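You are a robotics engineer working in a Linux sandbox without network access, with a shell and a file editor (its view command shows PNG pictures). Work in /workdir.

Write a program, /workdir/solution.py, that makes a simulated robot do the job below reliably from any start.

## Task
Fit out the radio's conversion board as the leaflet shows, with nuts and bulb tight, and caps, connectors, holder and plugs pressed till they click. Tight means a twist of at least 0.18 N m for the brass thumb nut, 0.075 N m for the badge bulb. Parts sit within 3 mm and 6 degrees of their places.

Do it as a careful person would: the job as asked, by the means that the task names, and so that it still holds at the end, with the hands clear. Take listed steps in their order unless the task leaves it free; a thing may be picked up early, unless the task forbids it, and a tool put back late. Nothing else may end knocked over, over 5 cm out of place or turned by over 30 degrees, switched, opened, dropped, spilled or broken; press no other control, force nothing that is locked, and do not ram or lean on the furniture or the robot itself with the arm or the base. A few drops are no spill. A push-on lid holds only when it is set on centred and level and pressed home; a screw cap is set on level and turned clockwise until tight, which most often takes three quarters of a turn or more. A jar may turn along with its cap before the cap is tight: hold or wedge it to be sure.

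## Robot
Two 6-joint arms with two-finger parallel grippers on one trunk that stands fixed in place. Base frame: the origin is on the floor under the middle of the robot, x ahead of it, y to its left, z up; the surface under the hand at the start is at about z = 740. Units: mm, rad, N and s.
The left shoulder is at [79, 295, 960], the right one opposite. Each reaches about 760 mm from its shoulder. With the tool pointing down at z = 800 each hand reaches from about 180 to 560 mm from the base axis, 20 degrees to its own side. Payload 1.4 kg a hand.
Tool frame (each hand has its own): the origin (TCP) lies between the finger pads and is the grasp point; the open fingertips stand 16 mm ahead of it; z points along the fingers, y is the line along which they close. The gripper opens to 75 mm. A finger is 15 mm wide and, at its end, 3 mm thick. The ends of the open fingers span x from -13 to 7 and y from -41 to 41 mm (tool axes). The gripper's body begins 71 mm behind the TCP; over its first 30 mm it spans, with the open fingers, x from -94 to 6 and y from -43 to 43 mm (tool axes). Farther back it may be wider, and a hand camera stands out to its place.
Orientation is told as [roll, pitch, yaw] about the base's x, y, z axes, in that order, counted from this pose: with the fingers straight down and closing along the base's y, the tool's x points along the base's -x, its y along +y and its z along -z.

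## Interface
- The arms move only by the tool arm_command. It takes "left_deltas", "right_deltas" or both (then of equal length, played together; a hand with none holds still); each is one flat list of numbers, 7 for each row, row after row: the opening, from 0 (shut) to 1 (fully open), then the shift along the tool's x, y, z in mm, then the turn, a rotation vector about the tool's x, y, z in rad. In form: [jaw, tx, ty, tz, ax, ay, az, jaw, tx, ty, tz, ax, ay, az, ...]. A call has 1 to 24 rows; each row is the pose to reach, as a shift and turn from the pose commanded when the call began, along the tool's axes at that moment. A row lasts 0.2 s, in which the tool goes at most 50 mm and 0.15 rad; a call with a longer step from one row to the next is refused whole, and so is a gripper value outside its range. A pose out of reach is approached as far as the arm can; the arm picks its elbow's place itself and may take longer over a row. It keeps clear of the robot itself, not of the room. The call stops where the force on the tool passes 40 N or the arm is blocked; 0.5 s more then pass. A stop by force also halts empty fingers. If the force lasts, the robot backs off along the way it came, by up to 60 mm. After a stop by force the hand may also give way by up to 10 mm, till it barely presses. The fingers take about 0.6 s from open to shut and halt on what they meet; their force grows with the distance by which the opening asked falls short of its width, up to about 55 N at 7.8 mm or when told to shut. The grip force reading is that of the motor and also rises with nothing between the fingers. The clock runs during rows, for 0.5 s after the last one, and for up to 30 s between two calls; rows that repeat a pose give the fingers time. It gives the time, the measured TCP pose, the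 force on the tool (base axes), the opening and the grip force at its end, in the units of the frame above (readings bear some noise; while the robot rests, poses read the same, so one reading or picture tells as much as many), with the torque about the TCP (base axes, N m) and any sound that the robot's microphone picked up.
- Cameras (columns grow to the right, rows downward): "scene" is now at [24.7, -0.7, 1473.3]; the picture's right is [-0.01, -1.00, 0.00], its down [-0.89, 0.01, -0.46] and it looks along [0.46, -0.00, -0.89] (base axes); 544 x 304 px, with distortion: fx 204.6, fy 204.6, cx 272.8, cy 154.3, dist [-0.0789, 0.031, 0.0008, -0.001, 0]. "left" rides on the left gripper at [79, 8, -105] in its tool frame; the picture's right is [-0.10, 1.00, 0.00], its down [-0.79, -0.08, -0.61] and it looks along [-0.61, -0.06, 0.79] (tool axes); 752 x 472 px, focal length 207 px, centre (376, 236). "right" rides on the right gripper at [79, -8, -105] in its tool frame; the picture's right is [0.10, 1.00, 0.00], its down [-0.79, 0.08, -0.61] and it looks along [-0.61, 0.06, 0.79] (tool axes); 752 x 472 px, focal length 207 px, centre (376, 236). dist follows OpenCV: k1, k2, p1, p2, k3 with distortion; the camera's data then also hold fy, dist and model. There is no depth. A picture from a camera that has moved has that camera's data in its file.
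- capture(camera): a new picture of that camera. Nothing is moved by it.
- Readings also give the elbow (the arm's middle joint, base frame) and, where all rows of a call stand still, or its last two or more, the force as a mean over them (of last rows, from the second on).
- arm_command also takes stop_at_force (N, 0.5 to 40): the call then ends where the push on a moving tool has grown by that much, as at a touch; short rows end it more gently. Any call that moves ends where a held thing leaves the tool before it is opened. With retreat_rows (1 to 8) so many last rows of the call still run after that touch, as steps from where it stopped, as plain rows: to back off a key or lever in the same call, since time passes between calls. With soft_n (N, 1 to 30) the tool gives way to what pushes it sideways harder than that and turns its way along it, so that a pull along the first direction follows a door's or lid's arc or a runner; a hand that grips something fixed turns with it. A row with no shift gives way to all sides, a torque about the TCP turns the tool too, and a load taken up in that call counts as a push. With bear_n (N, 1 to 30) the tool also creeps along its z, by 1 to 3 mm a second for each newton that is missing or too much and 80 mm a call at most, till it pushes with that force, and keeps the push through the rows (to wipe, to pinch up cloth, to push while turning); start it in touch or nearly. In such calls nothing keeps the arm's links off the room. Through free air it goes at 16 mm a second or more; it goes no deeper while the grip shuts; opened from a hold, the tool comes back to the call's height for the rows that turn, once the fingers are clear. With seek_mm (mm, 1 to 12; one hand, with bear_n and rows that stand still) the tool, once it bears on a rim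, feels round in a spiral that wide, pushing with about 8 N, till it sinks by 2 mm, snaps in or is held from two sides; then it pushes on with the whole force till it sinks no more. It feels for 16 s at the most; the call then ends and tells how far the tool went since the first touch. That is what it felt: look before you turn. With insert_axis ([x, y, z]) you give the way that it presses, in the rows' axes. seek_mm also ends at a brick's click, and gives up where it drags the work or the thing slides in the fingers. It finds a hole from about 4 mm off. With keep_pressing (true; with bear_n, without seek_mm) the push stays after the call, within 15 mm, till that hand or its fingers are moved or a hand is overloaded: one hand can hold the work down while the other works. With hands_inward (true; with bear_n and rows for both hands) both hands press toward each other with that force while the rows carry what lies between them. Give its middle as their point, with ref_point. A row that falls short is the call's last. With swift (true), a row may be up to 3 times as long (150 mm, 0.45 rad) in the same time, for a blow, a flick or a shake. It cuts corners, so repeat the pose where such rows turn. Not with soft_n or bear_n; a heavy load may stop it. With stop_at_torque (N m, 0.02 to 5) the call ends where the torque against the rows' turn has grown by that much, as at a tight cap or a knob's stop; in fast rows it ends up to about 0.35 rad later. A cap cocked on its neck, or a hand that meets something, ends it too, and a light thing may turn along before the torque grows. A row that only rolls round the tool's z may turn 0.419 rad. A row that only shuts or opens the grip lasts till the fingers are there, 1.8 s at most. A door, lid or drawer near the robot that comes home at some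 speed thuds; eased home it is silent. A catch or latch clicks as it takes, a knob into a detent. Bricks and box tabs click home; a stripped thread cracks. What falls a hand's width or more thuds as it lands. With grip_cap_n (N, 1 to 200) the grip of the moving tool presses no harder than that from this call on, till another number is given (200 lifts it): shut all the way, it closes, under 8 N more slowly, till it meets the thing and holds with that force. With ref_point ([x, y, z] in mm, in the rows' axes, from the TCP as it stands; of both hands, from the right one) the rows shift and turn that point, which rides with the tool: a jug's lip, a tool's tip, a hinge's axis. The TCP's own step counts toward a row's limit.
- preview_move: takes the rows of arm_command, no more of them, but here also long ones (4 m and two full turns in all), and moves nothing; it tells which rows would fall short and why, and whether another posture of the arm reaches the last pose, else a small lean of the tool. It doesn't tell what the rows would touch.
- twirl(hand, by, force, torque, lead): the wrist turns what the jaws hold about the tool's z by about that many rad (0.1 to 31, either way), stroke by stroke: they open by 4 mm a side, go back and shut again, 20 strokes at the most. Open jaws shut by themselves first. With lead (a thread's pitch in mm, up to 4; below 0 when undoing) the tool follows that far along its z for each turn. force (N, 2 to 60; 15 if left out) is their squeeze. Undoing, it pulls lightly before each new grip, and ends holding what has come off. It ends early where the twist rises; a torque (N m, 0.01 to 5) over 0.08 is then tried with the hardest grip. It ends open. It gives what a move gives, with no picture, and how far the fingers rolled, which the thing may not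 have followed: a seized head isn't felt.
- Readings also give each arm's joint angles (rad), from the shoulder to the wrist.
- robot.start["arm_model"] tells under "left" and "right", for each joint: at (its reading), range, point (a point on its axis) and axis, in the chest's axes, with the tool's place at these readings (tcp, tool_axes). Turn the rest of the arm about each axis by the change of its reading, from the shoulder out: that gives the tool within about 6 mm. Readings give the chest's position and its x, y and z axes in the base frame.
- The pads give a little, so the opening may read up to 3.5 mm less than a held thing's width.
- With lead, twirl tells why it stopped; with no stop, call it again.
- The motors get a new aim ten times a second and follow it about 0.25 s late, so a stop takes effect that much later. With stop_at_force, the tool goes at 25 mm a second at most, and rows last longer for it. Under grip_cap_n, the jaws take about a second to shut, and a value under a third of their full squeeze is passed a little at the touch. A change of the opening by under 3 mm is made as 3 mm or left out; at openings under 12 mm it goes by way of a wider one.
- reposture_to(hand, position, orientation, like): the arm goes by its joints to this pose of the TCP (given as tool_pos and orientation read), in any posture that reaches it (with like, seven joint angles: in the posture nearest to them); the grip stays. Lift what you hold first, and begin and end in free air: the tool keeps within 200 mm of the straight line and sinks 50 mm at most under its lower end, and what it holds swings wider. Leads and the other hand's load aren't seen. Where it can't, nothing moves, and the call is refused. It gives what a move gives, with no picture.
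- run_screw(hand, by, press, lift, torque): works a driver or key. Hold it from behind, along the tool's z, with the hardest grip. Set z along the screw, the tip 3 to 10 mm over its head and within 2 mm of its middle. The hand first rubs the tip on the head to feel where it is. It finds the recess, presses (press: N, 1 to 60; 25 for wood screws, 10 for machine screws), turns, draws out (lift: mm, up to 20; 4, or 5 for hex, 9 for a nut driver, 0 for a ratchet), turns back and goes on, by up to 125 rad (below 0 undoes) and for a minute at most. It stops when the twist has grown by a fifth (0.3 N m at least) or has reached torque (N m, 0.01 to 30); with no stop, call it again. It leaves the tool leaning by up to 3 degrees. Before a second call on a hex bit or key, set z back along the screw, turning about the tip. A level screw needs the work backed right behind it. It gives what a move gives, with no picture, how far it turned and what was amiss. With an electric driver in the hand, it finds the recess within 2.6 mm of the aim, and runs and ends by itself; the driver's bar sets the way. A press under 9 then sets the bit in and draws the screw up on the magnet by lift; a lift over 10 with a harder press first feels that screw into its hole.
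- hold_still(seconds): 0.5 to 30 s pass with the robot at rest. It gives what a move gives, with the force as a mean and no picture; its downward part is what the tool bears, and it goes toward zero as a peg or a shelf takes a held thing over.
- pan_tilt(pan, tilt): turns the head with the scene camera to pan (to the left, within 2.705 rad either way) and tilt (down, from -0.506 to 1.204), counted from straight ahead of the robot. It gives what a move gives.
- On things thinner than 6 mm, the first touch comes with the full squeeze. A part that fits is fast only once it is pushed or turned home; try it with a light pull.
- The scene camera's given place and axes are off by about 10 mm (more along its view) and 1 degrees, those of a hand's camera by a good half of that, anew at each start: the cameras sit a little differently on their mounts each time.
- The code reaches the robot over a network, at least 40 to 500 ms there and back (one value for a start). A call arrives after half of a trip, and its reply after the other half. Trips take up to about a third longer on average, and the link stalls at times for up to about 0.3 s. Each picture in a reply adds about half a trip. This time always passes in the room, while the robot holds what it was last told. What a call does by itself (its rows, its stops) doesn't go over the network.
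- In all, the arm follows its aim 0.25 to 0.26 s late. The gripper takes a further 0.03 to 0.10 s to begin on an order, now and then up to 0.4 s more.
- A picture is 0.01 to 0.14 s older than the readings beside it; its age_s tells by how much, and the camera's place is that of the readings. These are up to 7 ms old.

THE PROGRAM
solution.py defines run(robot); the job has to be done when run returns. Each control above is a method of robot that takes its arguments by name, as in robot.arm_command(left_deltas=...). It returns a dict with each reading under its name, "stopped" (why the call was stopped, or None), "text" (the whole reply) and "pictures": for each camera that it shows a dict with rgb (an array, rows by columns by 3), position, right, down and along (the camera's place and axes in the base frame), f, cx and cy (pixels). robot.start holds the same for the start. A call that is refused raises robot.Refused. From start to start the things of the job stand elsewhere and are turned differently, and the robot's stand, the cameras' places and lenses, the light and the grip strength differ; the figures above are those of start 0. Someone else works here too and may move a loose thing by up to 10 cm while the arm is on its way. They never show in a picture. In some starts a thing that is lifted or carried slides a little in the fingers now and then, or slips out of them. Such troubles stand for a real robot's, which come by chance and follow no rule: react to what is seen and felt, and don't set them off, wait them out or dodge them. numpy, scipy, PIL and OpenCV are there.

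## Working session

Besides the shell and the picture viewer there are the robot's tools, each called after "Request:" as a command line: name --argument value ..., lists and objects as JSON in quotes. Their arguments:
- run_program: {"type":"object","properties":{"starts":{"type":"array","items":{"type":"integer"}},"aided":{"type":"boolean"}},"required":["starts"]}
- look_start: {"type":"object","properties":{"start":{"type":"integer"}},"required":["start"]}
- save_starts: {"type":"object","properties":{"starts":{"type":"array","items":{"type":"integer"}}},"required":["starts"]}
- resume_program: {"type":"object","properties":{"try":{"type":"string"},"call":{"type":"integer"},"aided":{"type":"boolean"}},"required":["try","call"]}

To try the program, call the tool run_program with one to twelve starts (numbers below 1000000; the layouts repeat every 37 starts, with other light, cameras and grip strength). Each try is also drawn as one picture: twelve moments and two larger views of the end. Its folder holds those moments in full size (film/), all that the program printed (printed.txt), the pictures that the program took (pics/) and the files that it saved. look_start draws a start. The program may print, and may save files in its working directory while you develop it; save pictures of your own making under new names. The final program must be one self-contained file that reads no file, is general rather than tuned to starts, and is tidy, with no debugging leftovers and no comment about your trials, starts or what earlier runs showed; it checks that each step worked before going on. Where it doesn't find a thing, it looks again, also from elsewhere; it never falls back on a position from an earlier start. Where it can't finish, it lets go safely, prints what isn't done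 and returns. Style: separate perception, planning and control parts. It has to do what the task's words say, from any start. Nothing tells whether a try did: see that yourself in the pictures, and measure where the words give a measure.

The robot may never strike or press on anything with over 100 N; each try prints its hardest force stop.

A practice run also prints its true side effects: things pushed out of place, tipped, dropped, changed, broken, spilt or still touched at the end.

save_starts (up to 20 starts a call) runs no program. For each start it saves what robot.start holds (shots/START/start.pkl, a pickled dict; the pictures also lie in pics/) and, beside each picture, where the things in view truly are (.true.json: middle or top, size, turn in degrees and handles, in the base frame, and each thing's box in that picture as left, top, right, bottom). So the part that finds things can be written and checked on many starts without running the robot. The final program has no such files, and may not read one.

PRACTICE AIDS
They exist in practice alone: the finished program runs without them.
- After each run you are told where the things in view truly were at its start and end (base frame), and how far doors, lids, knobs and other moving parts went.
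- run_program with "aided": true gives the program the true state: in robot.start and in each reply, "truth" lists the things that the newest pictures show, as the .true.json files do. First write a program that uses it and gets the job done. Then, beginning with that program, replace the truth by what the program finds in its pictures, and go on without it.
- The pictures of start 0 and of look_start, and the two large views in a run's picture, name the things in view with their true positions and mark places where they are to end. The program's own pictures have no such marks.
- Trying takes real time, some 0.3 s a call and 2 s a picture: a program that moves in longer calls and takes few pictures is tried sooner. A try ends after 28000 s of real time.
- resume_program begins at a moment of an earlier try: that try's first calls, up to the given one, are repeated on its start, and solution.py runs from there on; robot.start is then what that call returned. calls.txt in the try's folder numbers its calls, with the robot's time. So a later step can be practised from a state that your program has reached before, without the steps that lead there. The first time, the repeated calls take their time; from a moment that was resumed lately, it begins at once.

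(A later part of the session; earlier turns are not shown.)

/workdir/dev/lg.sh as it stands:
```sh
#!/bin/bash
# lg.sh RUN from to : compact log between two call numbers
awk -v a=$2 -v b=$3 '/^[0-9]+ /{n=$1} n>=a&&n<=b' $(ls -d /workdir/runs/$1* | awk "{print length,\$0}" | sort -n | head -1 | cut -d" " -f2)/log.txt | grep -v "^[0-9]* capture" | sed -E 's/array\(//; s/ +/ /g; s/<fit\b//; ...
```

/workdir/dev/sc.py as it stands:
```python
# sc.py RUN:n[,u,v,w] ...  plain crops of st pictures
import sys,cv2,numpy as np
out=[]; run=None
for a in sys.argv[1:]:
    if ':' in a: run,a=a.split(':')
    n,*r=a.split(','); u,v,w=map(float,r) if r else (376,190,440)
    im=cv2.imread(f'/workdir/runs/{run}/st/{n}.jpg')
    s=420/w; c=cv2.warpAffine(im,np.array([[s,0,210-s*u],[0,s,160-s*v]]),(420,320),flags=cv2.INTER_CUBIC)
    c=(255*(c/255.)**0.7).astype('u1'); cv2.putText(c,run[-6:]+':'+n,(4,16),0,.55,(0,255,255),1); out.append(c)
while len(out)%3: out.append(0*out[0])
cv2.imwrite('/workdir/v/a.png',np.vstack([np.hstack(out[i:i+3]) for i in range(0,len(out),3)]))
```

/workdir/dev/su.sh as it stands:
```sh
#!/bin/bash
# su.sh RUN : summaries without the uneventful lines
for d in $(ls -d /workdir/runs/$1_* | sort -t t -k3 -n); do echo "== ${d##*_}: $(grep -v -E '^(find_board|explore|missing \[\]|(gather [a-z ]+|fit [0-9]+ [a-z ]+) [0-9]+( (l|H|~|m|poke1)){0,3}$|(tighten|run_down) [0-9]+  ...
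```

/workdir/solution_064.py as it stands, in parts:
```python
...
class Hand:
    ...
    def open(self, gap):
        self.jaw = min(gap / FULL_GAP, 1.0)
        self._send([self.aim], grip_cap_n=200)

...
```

Request:
run_program --starts '[3,40,77,1,5,8,12,20]'

```text
start 3: the program ran to its end; ended at 336 s after 220 calls; force stops 0; side effects: none; picture: runs/066_start3/film.png
truly, at the start (base frame, mm): conversion board middle [518.0, 48.0, 778.0], turned 92.0 degrees; red amplifier module middle [583.0, -270.0, 751.0], turned -9.0 degrees; white spacer middle [384.0, -166.0, 747.0], turned -32.0 degrees; white spacer middle [463.0, -233.0, 747.0], turned 148.0 degrees; white spacer middle [589.0, -178.0, 747.0], turned -143.0 degrees; white spacer middle [406.0, -256.0, 747.0], turned -85.0 degrees; black power supply middle [628.0, 289.0, 756.0], turned -77.0 degrees; wooden clamp bar middle [383.0, 228.0, 746.0], turned 83.0 degrees; black post cap middle [497.0, -405.0, 746.0], turned -150.0 degrees; black post cap middle [529.0, -125.0, 746.0], turned -36.0 degrees; black post cap middle [397.0, -316.0, 746.0], turned -102.0 degrees; green terminal block middle [380.0, -214.0, 746.0], turned 154.0 degrees; green terminal block middle [358.0, -286.0, 746.0], turned -57.0 degrees; brass thumb nut middle [487.0, 247.0, 747.0], turned -102.0 degrees; brass thumb nut middle [383.0, 114.0, 747.0], turned 71.0 degrees; green lever connector middle [372.0, 305.0, 747.0], turned -141.0 degrees
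truly, at the end (base frame, mm): conversion board middle [515.0, 44.0, 778.0], turned 92.0 degrees; red amplifier module middle [583.0, -270.0, 751.0], turned -9.0 degrees; white spacer middle [384.0, -166.0, 747.0], turned -32.0 degrees; white spacer middle [461.0, -237.0, 746.0], turned 83.0 degrees; white spacer middle [589.0, -178.0, 747.0], turned -143.0 degrees; white spacer middle [406.0, -256.0, 747.0], turned -85.0 degrees; black power supply middle [466.0, -20.0, 771.0], turned 92.0 degrees; wooden clamp bar middle [383.0, 228.0, 746.0], turned 83.0 degrees; black post cap middle [443.0, -381.0, 746.0], turned 101.0 degrees; black post cap middle [534.0, -119.0, 746.0], turned 53.0 degrees; black post cap middle [397.0, -316.0, 746.0], turned -102.0 degrees; green terminal block middle [380.0, -214.0, 746.0], turned 154.0 degrees; green terminal block middle [358.0, -286.0, 746.0], turned -57.0 degrees; brass thumb nut middle [487.0, 247.0, 747.0], turned -102.0 degrees; brass thumb nut middle [383.0, 114.0, 747.0], turned 71.0 degrees; green lever connector middle [372.0, 305.0, 747.0], turned -141.0 degrees

start 40: the program ran to its end; ended at 656 s after 381 calls; force stops 0; side effects: none; picture: runs/066_start40/film.png
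truly, at the start (base frame, mm): conversion board middle [518.0, 48.0, 778.0], turned 92.0 degrees; red amplifier module middle [583.0, -270.0, 751.0], turned -9.0 degrees; white spacer middle [384.0, -166.0, 747.0], turned -32.0 degrees; white spacer middle [463.0, -233.0, 747.0], turned 148.0 degrees; white spacer middle [406.0, -256.0, 747.0], turned -85.0 degrees; black power supply middle [628.0, 289.0, 756.0], turned -77.0 degrees; wooden clamp bar middle [383.0, 228.0, 746.0], turned 83.0 degrees; black post cap middle [661.0, 28.0, 746.0], turned 121.0 degrees; black post cap middle [497.0, -405.0, 746.0], turned -150.0 degrees; black post cap middle [529.0, -125.0, 746.0], turned -36.0 degrees; black post cap middle [397.0, -316.0, 746.0], turned -102.0 degrees; green terminal block middle [380.0, -214.0, 746.0], turned 154.0 degrees; green terminal block middle [358.0, -286.0, 746.0], turned -57.0 degrees; brass thumb nut middle [487.0, 247.0, 747.0], turned -102.0 degrees; brass thumb nut middle [383.0, 114.0, 747.0], turned 71.0 degrees; green lever connector middle [372.0, 305.0, 747.0], turned -141.0 degrees
truly, at the end (base frame, mm): conversion board middle [515.0, 45.0, 778.0], turned 92.0 degrees; red amplifier module middle [583.0, -270.0, 751.0], turned -9.0 degrees; white spacer middle [384.0, -166.0, 747.0], turned -32.0 degrees; white spacer middle [465.0, -249.0, 746.0], turned 124.0 degrees; white spacer middle [589.0, -178.0, 747.0], turned -143.0 degrees; white spacer middle [420.0, -271.0, 747.0], turned -180.0 degrees; black power supply middle [464.0, -19.0, 771.0], turned 91.0 degrees; wooden clamp bar middle [383.0, 227.0, 746.0], turned 82.0 degrees; black post cap middle [661.0, 28.0, 746.0], turned 121.0 degrees; black post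 cap middle [497.0, -405.0, 746.0], turned -150.0 degrees; black post cap middle [526.0, -129.0, 746.0], turned -126.0 degrees; black post cap middle [395.0, -316.0, 746.0], turned 168.0 degrees; green terminal block middle [383.0, -208.0, 746.0], turned 153.0 degrees; green terminal block middle [369.0, -292.0, 746.0], turned -38.0 degrees; brass thumb nut middle [487.0, 247.0, 747.0], turned -100.0 degrees; brass thumb nut middle [383.0, 114.0, 747.0], turned 71.0 degrees

start 77: the program ran to its end; ended at 555 s after 308 calls; force stops 0; side effects: none; picture: runs/066_start77/film.png
truly, at the start (base frame, mm): conversion board middle [518.0, 48.0, 778.0], turned 92.0 degrees; red amplifier module middle [583.0, -270.0, 751.0], turned -9.0 degrees; white spacer middle [384.0, -166.0, 747.0], turned -32.0 degrees; white spacer middle [463.0, -233.0, 747.0], turned 148.0 degrees; white spacer middle [406.0, -256.0, 747.0], turned -85.0 degrees; black power supply middle [628.0, 289.0, 756.0], turned -77.0 degrees; wooden clamp bar middle [383.0, 228.0, 746.0], turned 83.0 degrees; black post cap middle [661.0, 28.0, 746.0], turned 121.0 degrees; black post cap middle [498.0, -405.0, 746.0], turned -150.0 degrees; black post cap middle [529.0, -125.0, 746.0], turned -36.0 degrees; black post cap middle [397.0, -316.0, 746.0], turned -102.0 degrees; green terminal block middle [380.0, -214.0, 746.0], turned 154.0 degrees; green terminal block middle [358.0, -286.0, 746.0], turned -57.0 degrees; brass thumb nut middle [487.0, 247.0, 747.0], turned -102.0 degrees; brass thumb nut middle [383.0, 114.0, 747.0], turned 71.0 degrees; green lever connector middle [372.0, 305.0, 747.0], turned -141.0 degrees
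truly, at the end (base frame, mm): conversion board middle [514.0, 45.0, 778.0], turned 91.0 degrees; red amplifier module middle [583.0, -270.0, 751.0], turned -9.0 degrees; white spacer middle [384.0, -166.0, 747.0], turned -32.0 degrees; white spacer middle [437.0, -225.0, 746.0], turned -34.0 degrees; white spacer middle [589.0, -177.0, 747.0], turned -143.0 degrees; white spacer middle [406.0, -256.0, 747.0], turned -85.0 degrees; black power supply middle [465.0, -18.0, 771.0], turned 91.0 degrees; wooden clamp bar middle [383.0, 228.0, 746.0], turned 83.0 degrees; black post cap middle [661.0, 28.0, 746.0], turned 121.0 degrees; black post cap middle [498.0, -405.0, 746.0], turned -150.0 degrees; black post cap middle [529.0, -125.0, 746.0], turned -36.0 degrees; black post cap middle [397.0, -316.0, 746.0], turned -102.0 degrees; green terminal block middle [380.0, -214.0, 746.0], turned 154.0 degrees; green terminal block middle [358.0, -286.0, 746.0], turned -57.0 degrees; brass thumb nut middle [487.0, 247.0, 747.0], turned -102.0 degrees; brass thumb nut middle [383.0, 114.0, 747.0], turned 71.0 degrees

start 1: the program ran to its end; ended at 390 s after 226 calls; force stops 0; side effects: none; picture: runs/066_start1/film.png
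truly, at the start (base frame, mm): conversion board middle [569.0, 34.0, 778.0], turned -89.0 degrees; red amplifier module middle [636.0, -179.0, 751.0], turned -80.0 degrees; white spacer middle [394.0, -225.0, 747.0], turned -48.0 degrees; white spacer middle [646.0, -331.0, 747.0], turned -163.0 degrees; white spacer middle [448.0, -179.0, 747.0], turned -62.0 degrees; white spacer middle [485.0, -363.0, 747.0], turned 74.0 degrees; black power supply middle [568.0, 251.0, 756.0], turned 132.0 degrees; wooden clamp bar middle [441.0, 408.0, 746.0], turned -151.0 degrees; black post cap middle [514.0, -170.0, 746.0], turned -27.0 degrees; black post cap middle [523.0, -237.0, 746.0], turned 89.0 degrees; black post cap middle [524.0, -291.0, 746.0], turned 164.0 degrees; green terminal block middle [605.0, -368.0, 746.0], turned -16.0 degrees; green terminal block middle [467.0, -241.0, 746.0], turned 80.0 degrees; brass thumb nut middle [722.0, 373.0, 747.0], turned -151.0 degrees; brass thumb nut middle [392.0, 202.0, 747.0], turned 50.0 degrees; green lever connector middle [434.0, 113.0, 747.0], turned -170.0 degrees
truly, at the end (base frame, mm): conversion board middle [570.0, 33.0, 778.0], turned -86.0 degrees; red amplifier module middle [636.0, -179.0, 751.0], turned -80.0 degrees; white spacer middle [394.0, -225.0, 747.0], turned -48.0 degrees; white spacer middle [646.0, -331.0, 747.0], turned -163.0 degrees; white spacer middle [448.0, -179.0, 747.0], turned -62.0 degrees; white spacer middle [485.0, -363.0, 747.0], turned 74.0 degrees; black power supply middle [617.0, 98.0, 771.0], turned -85.0 degrees; wooden clamp bar middle [441.0, 408.0, 746.0], turned -151.0 degrees; black post cap middle [514.0, -170.0, 746.0], turned -27.0 degrees; black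 post cap middle [523.0, -237.0, 746.0], turned 89.0 degrees; black post cap middle [524.0, -291.0, 746.0], turned 164.0 degrees; black post cap middle [718.0, -229.0, 746.0], turned 106.0 degrees; green terminal block middle [605.0, -368.0, 746.0], turned -16.0 degrees; green terminal block middle [467.0, -241.0, 746.0], turned 80.0 degrees; brass thumb nut middle [722.0, 373.0, 747.0], turned -151.0 degrees; brass thumb nut middle [392.0, 202.0, 747.0], turned 50.0 degrees

start 5: the program ran to its end; ended at 550 s after 344 calls; force stops 0; side effects: none; picture: runs/066_start5/film.png
truly, at the start (base frame, mm): conversion board middle [475.0, -20.0, 778.0], turned -90.0 degrees; red amplifier module middle [423.0, -431.0, 751.0], turned 86.0 degrees; white spacer middle [500.0, -227.0, 747.0], turned 137.0 degrees; white spacer middle [603.0, -141.0, 747.0], turned 140.0 degrees; white spacer middle [353.0, -358.0, 747.0], turned 109.0 degrees; white spacer middle [325.0, -230.0, 747.0], turned -125.0 degrees; black power supply middle [638.0, 276.0, 756.0], turned 79.0 degrees; wooden clamp bar middle [547.0, 179.0, 746.0], turned -78.0 degrees; black post cap middle [394.0, -248.0, 746.0], turned -152.0 degrees; black post cap middle [456.0, -216.0, 746.0], turned 95.0 degrees; black post cap middle [399.0, -213.0, 746.0], turned 160.0 degrees; green terminal block middle [306.0, -392.0, 746.0], turned -88.0 degrees; green terminal block middle [505.0, -175.0, 746.0], turned 1.0 degrees; brass thumb nut middle [511.0, 233.0, 747.0], turned -166.0 degrees; brass thumb nut middle [272.0, 68.0, 747.0], turned 112.0 degrees; green lever connector middle [420.0, 208.0, 747.0], turned 112.0 degrees
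truly, at the end (base frame, mm): conversion board middle [474.0, -15.0, 778.0], turned -90.0 degrees; red amplifier module middle [423.0, -431.0, 751.0], turned 86.0 degrees; white spacer middle [500.0, -227.0, 747.0], turned 137.0 degrees; white spacer middle [603.0, -141.0, 747.0], turned 140.0 degrees; white spacer middle [353.0, -358.0, 747.0], turned 109.0 degrees; white spacer middle [325.0, -230.0, 747.0], turned -125.0 degrees; black power supply middle [526.0, 47.0, 771.0], turned -90.0 degrees; wooden clamp bar middle [322.0, 235.0, 746.0], turned 177.0 degrees; black post cap middle [394.0, -248.0, 746.0], turned -152.0 degrees; black post cap middle [456.0, -216.0, 746.0], turned 95.0 degrees; black post cap middle [638.0, -321.0, 746.0], turned -89.0 degrees; black post cap middle [399.0, -213.0, 746.0], turned 160.0 degrees; green terminal block middle [306.0, -392.0, 746.0], turned -88.0 degrees; green terminal block middle [505.0, -175.0, 746.0], turned 1.0 degrees; brass thumb nut middle [318.0, 354.0, 747.0], turned -90.0 degrees; brass thumb nut middle [272.0, 68.0, 747.0], turned 112.0 degrees

start 8: the program ran to its end; ended at 706 s after 375 calls; force stops 0; side effects: none; picture: runs/066_start8/film.png
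truly, at the start (base frame, mm): conversion board middle [544.0, 40.0, 778.0], turned -94.0 degrees; red amplifier module middle [599.0, -186.0, 751.0], turned -83.0 degrees; white spacer middle [468.0, -241.0, 747.0], turned 61.0 degrees; white spacer middle [624.0, -309.0, 747.0], turned -32.0 degrees; white spacer middle [414.0, -243.0, 747.0], turned 46.0 degrees; white spacer middle [511.0, -128.0, 747.0], turned 131.0 degrees; black power supply middle [704.0, 335.0, 756.0], turned -97.0 degrees; wooden clamp bar middle [372.0, 88.0, 746.0], turned 178.0 degrees; black post cap middle [362.0, -225.0, 746.0], turned 81.0 degrees; black post cap middle [342.0, -127.0, 746.0], turned -21.0 degrees; black post cap middle [438.0, -194.0, 746.0], turned -9.0 degrees; black post cap middle [323.0, -182.0, 746.0], turned -164.0 degrees; green terminal block middle [371.0, -184.0, 746.0], turned -65.0 degrees; green terminal block middle [685.0, -242.0, 746.0], turned 105.0 degrees; brass thumb nut middle [625.0, 212.0, 747.0], turned -143.0 degrees; brass thumb nut middle [448.0, 328.0, 747.0], turned -156.0 degrees
truly, at the end (base frame, mm): conversion board middle [548.0, 35.0, 778.0], turned -88.0 degrees; red amplifier module middle [599.0, -186.0, 751.0], turned -83.0 degrees; white spacer middle [468.0, -241.0, 747.0], turned 61.0 degrees; white spacer middle [624.0, -309.0, 747.0], turned -32.0 degrees; white spacer middle [414.0, -243.0, 747.0], turned 46.0 degrees; white spacer middle [511.0, -128.0, 747.0], turned 131.0 degrees; black power supply middle [597.0, 98.0, 771.0], turned -88.0 degrees; wooden clamp bar middle [372.0, 88.0, 746.0], turned 178.0 degrees; black post cap middle [362.0, -225.0, 746.0], turned 81.0 degrees; black post cap middle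 [342.0, -127.0, 746.0], turned -21.0 degrees; black post cap middle [438.0, -194.0, 746.0], turned -9.0 degrees; black post cap middle [323.0, -182.0, 746.0], turned -164.0 degrees; green terminal block middle [371.0, -184.0, 746.0], turned -65.0 degrees; green terminal block middle [685.0, -242.0, 746.0], turned 105.0 degrees; brass thumb nut middle [404.0, 197.0, 747.0], turned 25.0 degrees; brass thumb nut middle [448.0, 328.0, 747.0], turned -156.0 degrees

start 12: the program ran to its end; ended at 282 s after 172 calls; force stops 0; side effects: none; picture: runs/066_start12/film.png
truly, at the start (base frame, mm): conversion board middle [375.0, -20.0, 778.0], turned -90.0 degrees; red amplifier module middle [437.0, -291.0, 751.0], turned 112.0 degrees; white spacer middle [223.0, -235.0, 747.0], turned -135.0 degrees; white spacer middle [199.0, -419.0, 747.0], turned 37.0 degrees; white spacer middle [516.0, -217.0, 747.0], turned -143.0 degrees; black power supply middle [396.0, 237.0, 756.0], turned -96.0 degrees; wooden clamp bar middle [288.0, 253.0, 746.0], turned 178.0 degrees; black post cap middle [316.0, -214.0, 746.0], turned 88.0 degrees; black post cap middle [507.0, 47.0, 746.0], turned 1.0 degrees; black post cap middle [257.0, -448.0, 746.0], turned -108.0 degrees; black post cap middle [291.0, -317.0, 746.0], turned -56.0 degrees; green terminal block middle [510.0, -93.0, 746.0], turned -160.0 degrees; green terminal block middle [203.0, 21.0, 746.0], turned 117.0 degrees; brass thumb nut middle [192.0, 71.0, 747.0], turned 176.0 degrees; brass thumb nut middle [217.0, 340.0, 747.0], turned 91.0 degrees; green lever connector middle [524.0, 246.0, 747.0], turned -130.0 degrees
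truly, at the end (base frame, mm): conversion board middle [377.0, -18.0, 778.0], turned -91.0 degrees; red amplifier module middle [437.0, -291.0, 751.0], turned 112.0 degrees; white spacer middle [223.0, -235.0, 747.0], turned -135.0 degrees; white spacer middle [199.0, -419.0, 747.0], turned 37.0 degrees; white spacer middle [516.0, -217.0, 747.0], turned -143.0 degrees; white spacer middle [592.0, -268.0, 747.0], turned 110.0 degrees; black power supply middle [430.0, 45.0, 771.0], turned -91.0 degrees; wooden clamp bar middle [288.0, 253.0, 746.0], turned 178.0 degrees; black post cap middle [316.0, -214.0, 746.0], turned 88.0 degrees; black post cap middle [507.0, 47.0, 746.0], turned 1.0 degrees; black post cap middle [257.0, -448.0, 746.0], turned -108.0 degrees; black post cap middle [291.0, -317.0, 746.0], turned -56.0 degrees; green terminal block middle [510.0, -93.0, 746.0], turned -160.0 degrees; green terminal block middle [203.0, 21.0, 746.0], turned 117.0 degrees; brass thumb nut middle [192.0, 71.0, 747.0], turned 176.0 degrees; brass thumb nut middle [217.0, 340.0, 747.0], turned 91.0 degrees

start 20: the program ran to its end; ended at 483 s after 291 calls; force stops 0; side effects: none; picture: runs/066_start20/film.png
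truly, at the start (base frame, mm): conversion board middle [572.0, 77.0, 778.0], turned -88.0 degrees; red amplifier module middle [605.0, -141.0, 751.0], turned -18.0 degrees; white spacer middle [509.0, -91.0, 747.0], turned -44.0 degrees; white spacer middle [379.0, -176.0, 747.0], turned -41.0 degrees; black power supply middle [651.0, 293.0, 756.0], turned -105.0 degrees; wooden clamp bar middle [416.0, 425.0, 746.0], turned -127.0 degrees; black post cap middle [487.0, -129.0, 746.0], turned -121.0 degrees; black post cap middle [427.0, -84.0, 746.0], turned 134.0 degrees; black post cap middle [537.0, -249.0, 746.0], turned -13.0 degrees; black post cap middle [495.0, -300.0, 746.0], turned -30.0 degrees; green terminal block middle [436.0, -278.0, 746.0], turned 46.0 degrees; green terminal block middle [475.0, -182.0, 746.0], turned -136.0 degrees; brass thumb nut middle [376.0, 328.0, 747.0], turned 31.0 degrees; brass thumb nut middle [567.0, 304.0, 747.0], turned 58.0 degrees; green lever connector middle [411.0, 169.0, 747.0], turned 38.0 degrees; green lever connector middle [513.0, 292.0, 747.0], turned -25.0 degrees
truly, at the end (base frame, mm): conversion board middle [571.0, 76.0, 778.0], turned -81.0 degrees; red amplifier module middle [605.0, -141.0, 751.0], turned -18.0 degrees; white spacer middle [509.0, -91.0, 747.0], turned -44.0 degrees; white spacer middle [759.0, -173.0, 747.0], turned -62.0 degrees; white spacer middle [379.0, -176.0, 747.0], turned -41.0 degrees; white spacer middle [670.0, -241.0, 747.0], turned 40.0 degrees; black power supply middle [613.0, 147.0, 771.0], turned -81.0 degrees; wooden clamp bar middle [416.0, 425.0, 746.0], turned -127.0 degrees; black post cap middle [487.0, -129.0, 746.0], turned -121.0 degrees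; black post cap middle [537.0, -249.0, 746.0], turned -13.0 degrees; black post cap middle [495.0, -300.0, 746.0], turned -30.0 degrees; green terminal block middle [436.0, -278.0, 746.0], turned 46.0 degrees; green terminal block middle [475.0, -182.0, 746.0], turned -136.0 degrees; brass thumb nut middle [376.0, 328.0, 747.0], turned 31.0 degrees; brass thumb nut middle [395.0, 233.0, 747.0], turned 72.0 degrees; green lever connector middle [411.0, 169.0, 747.0], turned 38.0 degrees
```

```bash
cd /workdir && cp solution_064.py solution.py; dev/su.sh 066 330
```

```text
== start1: missing ['thumb nut'];11 power supply 30 r CORD H l CORD H l ~ l ^;clear_cord 11 power supply 109;cpu 33 calls 114 left [];retake 11 power supply 114 H tips14.9 [116: is not where it was] H tips20.7 gap45.9 l;11 power supply 134 CORD H l ^;retake 11 power supply 181 H tips14.9 DEEP gap43.9 l;11 power supply 198 ^;
== start3: clear_lane lamp holder 31 H l;clear_lane bulb 47 H l;11 power supply 64 H l ^;clear_cord 11 power supply 106 r;cpu 31 calls 112 left [];retake 11 power supply 112 H tips22.7 gap42.6 l;11 power supply 128 ^ m ~ m;retake 11 power supply 164 H tips22.7 DEEP gap52.6 [176: the board comes along with the power supply] H tips23.9 gap43.4 ^ l;11 power supply 198 tips26.3 gap42.8;
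== start5: clear_lane clamp bar 31 H l;clear_lane thumb nut 47 H l;clear_lane lever connector 63 H l H l;11 power supply 94 CORD H l H l ^;clear_cord 11 power supply 152 r r r;cpu 49 calls 164 left [];retake 11 power supply 164 H tips22.7 gap42.7 ~ l;11 power supply 181 ^ m m m m m m [225: does not go in] l s H l ^;retake 11 power supply 284 H tips22.6 DEEP gap52.7 [296: the board comes along with the power supply] H tips22.5 gap42.7 l;11 power supply 318 ^;
== start8: clear_lane thumb nut 31 H [34: is not where it was] H l;clear_lane lever connector 53 H l;clear_lane bulb 68 H l;11 power supply 84 H l ^;clear_cord 11 power supply 135 s;cpu 41 calls 145 left [];retake 11 power supply 145 H tips18.6 gap44.7 l;11 power supply 161 ^ [193: is not in its place] s H l r r r r r r r r r r r r r r r r r r r r [323: no power supply is to be found];retake 11 power supply 328 H tips22.9 DEEP gap44.0 l;11 power supply 345 ^;
== start12: missing ['amplifier'];clear_lane lamp holder 29 H l;clear_cord 11 power supply 67;cpu 24 calls 71 left [];retake 11 power supply 71 H tips22.9 gap42.8 l;11 power supply 87 ^;retake 11 power supply 111 H tips22.9 DEEP gap52.6 [122: the board comes along with the power supply] H tips24.9 gap42.6 l;11 power supply 143 ^;
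== start20: clear_lane thumb nut 31 H l;clear_lane lever connector 47 H l;11 power supply 63 H l ^;clear_cord 11 power supply 113 s;cpu 39 calls 126 left [];retake 11 power supply 126 H tips22.8 gap48.2 [134: is not held right] l H l;11 power supply 161 ^ ~ ~ m m m m ~ m ~;retake 11 power supply 229 H tips22.8 DEEP gap53.2 [238: is not held right] l H l;11 power supply 264 ^;
== start40: clear_lane lamp holder 31 H l;clear_lane bulb 48 H l;11 power supply 64 H l ^;clear_cord 11 power supply 108 H tips22.8 gap42.7 l [128: the cord stays in the way] s H l ^;cpu 49 calls 189 left [];retake 11 power supply 189 H tips22.8 gap42.7 ~ l;11 power supply 206 ^;retake 11 power supply 230 H tips22.8 DEEP gap52.6 [241: the board comes along with the power supply] H tips23.7 gap43.4 l;11 power supply 262 m m m m m m [312: does not go in] l r s H l s ^;
== start77: clear_lane lamp holder 31 H l;clear_lane bulb 47 H l;11 power supply 63 H [75: : the held thing left the to] r s l ^;clear_cord 11 power supply 128;cpu 35 calls 132 left [];retake 11 power supply 132 H tips22.8 gap42.7 l;11 power supply 147 ^;retake 11 power supply 171 H tips22.7 DEEP gap52.6 [182: the board comes along with the power supply] r r r r H tips24.7 gap42.7 ^ l;11 power supply 215 tips26.5 gap42.7 ^ [228: : the held thing left the t] s H l s tips26.8 gap42.8 ^ ~;
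```

```bash
cd /workdir && dev/lg.sh 066_start8 176 232 | cut -c1-170 | grep -v "^      at" | head -120; cd dev; python sc.py 066_start8:193
```

```text
 fit board 501 0.87 3 [2. 1.9 1.1 -0. -0.1 0.4]
 fit power supply 220 0.93 4 [-0.2 -0. -0.2 0. -0.2 -0.1]
177 313s l glide<come_over 5 [601.6 115.2 804.9] F [-8.4 1. -0.8]  gap 42.7 56.1
 at [1.1 2. 23. 10.1 0. -0.2]
 fit board 526 0.62 3 [-0.2 -0.1 -1. 0.1 0.2 -0. ]
 fit power supply 220 0.77 2 [-0.1 0. -0.1 -0. -0.1 -0.1]
 seen [1. 2.2 24. 10.2 -0. -0.2] slid [1.8 -0.6 0.3] sd [0.2 0.2] 
179 315s l glide 4 [600.6 114.8 793.6] F [1.5 -0.3 -0.6]  gap 42.7 56.0
 at [0.7 1.6 12.6 10.3 -0. -0.1]
 fit board 470 0.64 1 [-0.1 0. 0.1 0.1 -0. -0. ]
 fit power supply 215 0.92 4 [-0.2 0. 0.1 -0.2 -0.1 -0.2]
 seen [0.7 1.7 12.4 10.3 -0.2 -0.1] slid [1.9 -0.6 0.4] sd [0.2 0.2] 
181 317s l glide 4 [602. 113.8 785.2] F [-7.5 1.4 1.7]  gap 42.7 55.8
 at [0.8 3.2 4.1 10.1 -0.2 0.2]
 fit board 457 0.58 2 [-0.5 0.1 -0.2 0.1 -0. -0.1]
 fit power supply 222 0.63 0 [-0.1 0. 0. 0.1 -0. 0. ]
 fit power supply 222 0.63 0 [-0. -0. -0.1 0.4 -0. 0.1]
 fit power supply 222 0.64 0 [0. -0.1 -0.2 0.8 -0. 0.3]
 seen [0.7 3.6 4.2 10.1 -0.2 0.3] slid [1.9 -0.6 0.4] sd [0.1 0.2] 
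183 318s l open<let_go 1 [603.5 113.1 784.9] F [0.4 0.33 1.35]  gap 51.7 0.0
184 320s l glide<withdraw<let_go 4 [603.8 119.7 815.2] F [0.8 -2.4 -2.2]  gap 51.7 0.0
 fit board 524 0.67 4 [0.5 0.1 1.2 -0. -0.1 0. ]
 fit power supply 254 0.68 13 [0.1 -0.5 3.2 0.3 -3.3 -0. ]
186 324s l park<travel<_look_at 15 [284.1 474.2 994. ] F [-0.1 -0.3 -1.2]  gap 74.8 0.1
187 328s r travel<_look_at<observe 19 [576. 76.2 903.2] F [-5.6 -2.2 -0.3]  gap 75.0 0.0
 fit board 397 0.41 6 [2.8 0.3 2. 0.3 -0.4 0. ]
 fit board 395 0.41 5 [2.9 0.3 1.9 0.3 -0.3 0.1]
 fit board 426 0.31 6 [2.9 10.6 -2.5 -0.3 0.1 1. ]
 fit board 397 0.41 6 [2.8 0.3 2. 0.3 -0.4 0. ]
 fit power supply 299 0.53 11 [5.2 -3. 4.5 -0.4 -1.9 -0.8]
 fit power supply 299 0.53 11 [5.2 -3. 4.5 -0.4 -1.9 -0.8]
 fit power supply 281 0.50 1 [0.2 0. -0.2 -0. -0.2 -0.1]
189 331s r travel<_look_at<regain_board 5 [486.3 -17.8 934.6] F [5.1 3.6 0.9]  gap 75.0 0.0
 fit board 932 0.88 9 [-0.8 3.3 1.6 0.4 0. 0.6]
191 335s r park<travel<_look_at 16 [285.5 -489.9 1003.1] F [1. -1.5 -1.3]  gap 75.0 0.1
192 339s l travel<_look_at<observe 17 [585.3 114.9 906.2] F [-0.8 -0.4 0.6]  gap 74.8 0.1
 fit board 675 0.76 3 [1.2 0.6 -0.6 -0.1 -0.1 0.1]
 fit power supply 265 0.60 16 [3.2 -1.9 0.7 -0.8 -1.7 -1. ]
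 fit power supply 265 0.60 16 [3.2 -1.9 0.7 -0.8 -1.7 -1. ]
 fit power supply 265 0.57 1 [0.4 -0.7 -0.7 -0. -0.2 -0.1]
 TROUBLE the power supply is not in its place
194 340s l open<recover<<module> 1 [585.2 114.9 906.1] F [-2.31 0.13 0.35]  gap 74.8 0.1
195 341s l glide<recover<<module> 1 [584.7 115.2 904.8] F [4.1 -0.6 1. ]  gap 74.8 0.0
196 345s l travel<_look_at<observe 13 [568.3 147. 858.4] F [3. -1. 0.2]  gap 74.8 0.1
197 348s l travel<_look_at<observe 13 [596. 204.1 796. ] F [-8.9 -0.9 0.8]  gap 74.8 0.0
 fit board 438 0.49 5 [0.2 1.5 -0.4 0.1 -0.1 0.3]
199 351s l travel<_look_at<observe 4 [536.4 205.8 794. ] F [0.1 -0.5 0.3]  gap 74.8 0.1
 fit board 350 0.53 3 [-0.2 -0.1 -0.4 0.1 -0.1 -0.2]
201 356s l travel<_look_at<observe 16 [664.9 230.4 851.1] F [5.7 -0.3 0.6]  gap 74.8 0.0
203 361s l travel<_look_at<observe 17 [619. 205.5 805.7] F [-7. -0.6 0.6]  gap 74.8 0.2
 fit board 578 0.41 14 [-2.1 1.3 -0.2 0.1 -1.1 -0. ]
 fit board 615 0.41 15 [-2.1 1.2 -1.5 0.2 -0.5 -0. ]
 fit board 615 0.41 15 [-2.1 1.2 -1.4 0.2 -0.5 -0. ]
 fit board 578 0.41 14 [-2.1 1.3 -0.2 0.1 -1.1 -0. ]
205 366s l park<travel<_look_at 14 [281.6 472. 997.8] F [3.9 1.9 2.5]  gap 74.8 0.1
206 370s r travel<_look_at<regain_board 16 [500.3 -29.9 935.9] F [-6.3 -2.6 -1. ]  gap 75.0 0.0
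 fit board 1033 0.72 4 [0.6 -0.2 0.5 0.3 -0. 0.2]
208 374s r park<travel<_look_at 16 [289.2 -492.9 1002.4] F [3.5 -1.7 1.5]  gap 75.0 0.0
209 377s l travel<_look_at<observe 14 [547.8 89.4 862.4] F [-8.4 1.4 0.3]  gap 74.8 0.2
 fit board 1103 0.72 3 [0.3 2.2 -0.5 0. 0.2 0.2]
211 382s l travel<_look_at<observe 9 [597.7 366.8 861.1] F [1.9 1.2 -0.1]  gap 74.8 0.1
 fit board 133 0.69 2 [0. -1.3 0.5 -0.1 -0.1 -0.2]
213 385s l travel<_look_at<observe 8 [536.3 377.6 788. ] F [3. 1.1 -0.1]  gap 74.8 0.1
 LEG plug [560. 309. 746.] left yaw 15 tilt 20 askew 37.95 lean 0.00 axis [-0. -0.99 -0.12]
215 391s l travel<pick<pick 15 [551.6 305.9 786.9] F [2.6 0.6 0.8]  gap 37.6 0.2
 fit board 294 0.74 2 [-0.7 -0.3 0.2 -0. -0.1 -0.2]
 fit plug 67 0.73 2 [0.9 0.3 -1.1 0.1 -0.4 -1.7]
217 392s l glide<pick<pick 2 [550. 305.9 771.6] F [-5.8 0.8 1.2]  gap 37.6 0.0
218 394s l glide<pick<pick 3 [552.4 306.9 756.3] F [3.7 0.2 3.7]  gap 37.6 0.1
 fit board 264 0.77 1 [0.3 0.2 -0.1 -0. 0.1 0. ]
 fit plug 77 0.73 1 [0.7 0.4 -0.4 0. -0.1 -0.5]
220 395s l close<pick<pick 2 [553.4 306.8 756.3] F [-3.5 -0.18 1.48]  gap 10.3 55.6
221 397s l glide<rise<_lift 3 [553.6 305.6 775.8] F [0.2 -0.2 -2. ]  gap 10.3 55.8
 fit plug 59 0.71 1 [-2.4 -0.2 2.9 0.5 -2.3 -0.3]
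223 398s l glide<rise<draw_out_cord 5 [553.4 306.7 824. ] F [0.7 -0.9 -1.9]  gap 10.3 55.9
224 401s l travel<draw_out_cord<fetch 10 [555.7 369.4 842.8] F [5.3 0.8 0.5]  gap 10.3 55.8
225 403s l travel<lay<draw_out_cord 4 [548.8 331.6 778.8] F [0.1 0. 2.1]  gap 10.3 55.8
 fit plug 58 0.75 0 [-0.3 -1.5 1.1 0.2 -0.1 -0.3]
227 404s l glide<lay<draw_out_cord 4 [548.8 331.1 760.8] F [0.8 -0.4 1.6]  gap 10.3 56.5
228 406s l glide<lay<draw_out_cord 3 [548.4 329.6 756.9] F [-3.2 1.6 1.2]  gap 10.3 55.9
229 407s l open<let_go<lay 1 [550. 328.8 756.7] F [-2.12 0.31 1.4 ]  gap 31.2 0.1
230 409s l glide<withdraw<let_go 7 [545.5 304.3 834.4] F [-0.2 0.7 -0.7]  gap 31.2 0.0
 fit plug 56 0.34 6 [-2.3 0.5 -0.3 -0.1 0.1 -14.4]
232 413s l travel<_look_at<observe 8 [581.7 245.5 841.8] F [-1.2 -0.8 1.5]  gap 75.0 0.0
```

```bash
cd /workdir/dev; python sc.py 066_start8:185 066_start8:193 066_start8:210 066_start8:233 ; ls ../runs/066_start8/st | grep jpg | sort -n | tr '\n' ' ' | cut -c400-; cd ..; dev/lg.sh 066_start8 232 330 | grep -E "REVIEW|LEG|TROUBLE|supply" | cut -c1-140 | head -50
```

```text
65.jpg 168.jpg 171.jpg 176.jpg 178.jpg 180.jpg 182.jpg 185.jpg 188.jpg 190.jpg 193.jpg 198.jpg 200.jpg 202.jpg 204.jpg 207.jpg 210.jpg 212.jpg 214.jpg 216.jpg 219.jpg 222.jpg 226.jpg 231.jpg 233.jpg 235.jpg 237.jpg 240.jpg 243.jpg 245.jpg 248.jpg 252.jpg 254.jpg 256.jpg 258.jpg 260.jpg 262.jpg 265.jpg 268.jpg 271.jpg 273.jpg 275.jpg 277.jpg 279.jpg 281.jpg 284.jpg 286.jpg 289.jpg 291.jpg 293.jpg 295.jpg 297.jpg 300.jpg 302.jpg 304.jpg 307.jpg 309.jpg 311.jpg 313.jpg 315.jpg 318.jpg 321.jpg 323.jpg 327.jpg 328.jpg 331.jpg 334.jpg 337.jpg 340.jpg 345.jpg 347.jpg 349.jpg 352.jpg 355.jpg 361.jpg 363.jpg 365.jpg 371.jpg 374.jpg 
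 REVIEW amplifier [598. -187. 751.]
 REVIEW clamp bar [372. 91. 746.]
 REVIEW stand [369. -38. 749.]
 REVIEW lever connector [429. 270. 747.]
 REVIEW lever connector [362. 262. 747.]
 REVIEW spacer [510. -128. 747.]
 REVIEW spacer [622. -311. 747.]
 REVIEW lamp holder [559. -298. 753.]
 REVIEW terminal block [684. -244. 747.]
 REVIEW plug [552. 336. 746.]
 REVIEW bulb [371. 362. 751.]
 REVIEW thumb nut [406. 200. 748.]
 REVIEW cap [436. -193. 746.]
 REVIEW cap [358. -224. 746.]
 REVIEW cap [320. -180. 746.]
 REVIEW cap [340. -124. 746.]
 REVIEW spacer [411. -243. 747.]
 REVIEW thumb nut [452. 331. 748.]
 REVIEW terminal block [369. -183. 747.]
 REVIEW spacer [466. -242. 747.]
 TROUBLE no power supply is to be found
 fit power supply 228 0.75 2 [0.8 -0.6 1.6 -0.2 0.5 -1. ]
 fit power supply 209 0.82 2 [-0.1 -0.2 1.1 -0.5 0.8 -0.9]
STEP retake 11 power supply
 LEG power supply [603. 99. 771.] left yaw 100 tilt -30 askew 75.0 lean 0.00 axis [0.22 -0.98 0. ]
```

View /workdir/v/a.png

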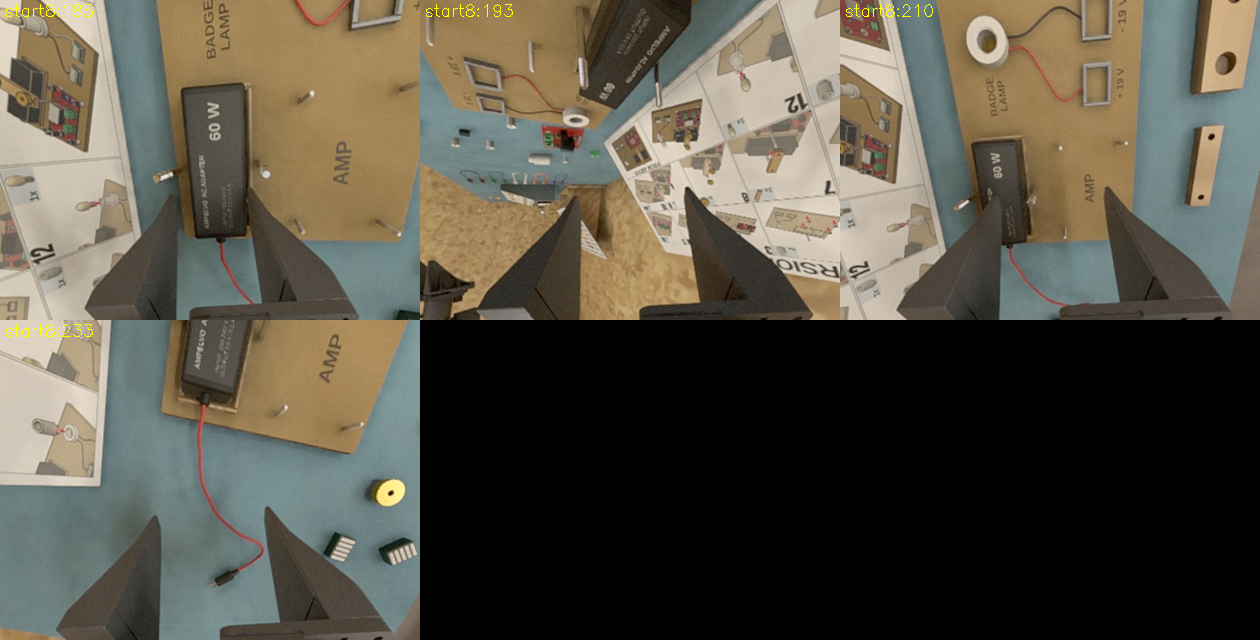

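```bash
cd /workdir && cat src/?_*.py > solution.py && cp -r src src_067 && cp solution.py solution_067.py && awk 'length>120' solution.py | wc -l && python -c "
import ast;ast.parse(open('solution.py').read())" && (python -m pyflakes solution.py 2>&1 | head); diff solution_064.py solution.py; sed -n 1,40p solution.py
```

```text
0
python3.13: No module named pyflakes
394c394
< BOARD_TOP, POST_TOP, STUD_TOP, PCB = 15.0, 41.0, 75.0, 1.6
---
> BOARD_TOP, TRAY_TOP, POST_TOP, STUD_TOP, PCB = 15.0, 22.0, 41.0, 75.0, 1.6
406c406
<     *fence(TRAY_AT, (112.8, 44.7), 4.1, BOARD_TOP, 22, (165, 120, 72), 2, shade=0.5),
---
>     *fence(TRAY_AT, (112.8, 44.7), 4.1, BOARD_TOP, TRAY_TOP, (165, 120, 72), 2, shade=0.5),
1236a1237,1244
>     def board_has_gone(self, view):
>         """Follows the board and the amplifier on it; True if neither shows where it should."""
>         seen = self.track_board(view)
>         for thing in self.things:
>             if thing.parent is self.board and thing.kind is AMP:
>                 seen = self.track(view, thing, 0.15, 0.45, 16) or self.track(view, thing, 1) or seen
>         return seen is False
> 
2437c2445,2448
<         hand.jaw = min(leg.gap / FULL_GAP, 1.0)
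---
>         hand.jaw, from_board = min(leg.gap / FULL_GAP, 1.0), scene.on_board(thing.middle)
>         if from_board and kind is SUPPLY:   # the fingers must not close on the rim of its tray
>             tool = leg.start @ leg.grasp
>             leg.grasp = inv(leg.start) @ shifted(tool, max(TABLE + TRAY_TOP + 7 - lowest(tool, hand.balls), 0) * UP)
2463,2466c2474
<         hand.rise(25)
<         if not hand.grips(leg.width):
<             raise Trouble(f"the {kind.name} is not held right")
<         scene.track_held(hand.look(), thing)
---
>         self._lift(hand, from_board)
2468a2477,2489
>     def _lift(self, hand, from_board):
>         """Lifts the part that has just been gripped, and sees that it comes, and comes alone."""
>         thing, down = hand.held, hand.arm.pose
>         hand.rise(25)
>         view = hand.look()
>         if from_board and self.scene.board_has_gone(view):
>             hand.glide(down, 0.15)
>             self.let_go(hand)
>             raise Trouble(f"the board comes along with the {thing.kind.name}")
>         if not hand.grips(hand.leg.width):
>             raise Trouble(f"the {thing.kind.name} is not held right")
>         self.scene.track_held(view, thing)
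> 
2597,2601c2618
<         seen = scene.track_board(view)
<         for thing in scene.things:
<             if thing.parent is scene.board and thing.kind is AMP:
<                 seen = scene.track(view, thing, 0.15, 0.45, 16) or scene.track(view, thing, 1) or seen
<         if seen is False:
---
>         if scene.board_has_gone(view):
"""Fits out the radio's conversion board in the order of its leaflet.

Geometry and models   poses, the arms' kinematics, shapes of the gripper and the parts
Perception            one Kalman filter over arms and things, fed by model edges in pictures
Planning              grasps, regrasps on the mat, viewpoints and free paths
Control               moving, gripping, setting in, pressing and screwing
Job                   the leaflet's steps, each checked before the next

Units are mm, rad and N. A pose is a 4 x 4 matrix, a twist is (shift, rotation vector).
"""
import re
from contextlib import suppress
from dataclasses import dataclass
from functools import cache, reduce
from itertools import count, product

import cv2
import numpy as np
from numpy.linalg import inv, norm
from scipy import ndimage
from scipy.spatial import ConvexHull
from scipy.spatial.transform import Rotation

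# ======================================================================================
# Geometry
# ======================================================================================

TABLE = 740.0
DEG = np.pi / 180
UP = np.array([0.0, 0.0, 1.0])
FINGERS_DOWN = np.diag([-1.0, 1.0, -1.0])


def rot(axis, angle):
    """Rotation matrices about "x", "y" or "z"; angle may be an array."""
    k = "xyz".index(axis)
    i, j = (k + 1) % 3, (k + 2) % 3
    R = np.zeros(np.shape(angle) + (3, 3))
    R[..., k, k] = 1
    R[..., i, i] = R[..., j, j] = np.cos(angle)
```

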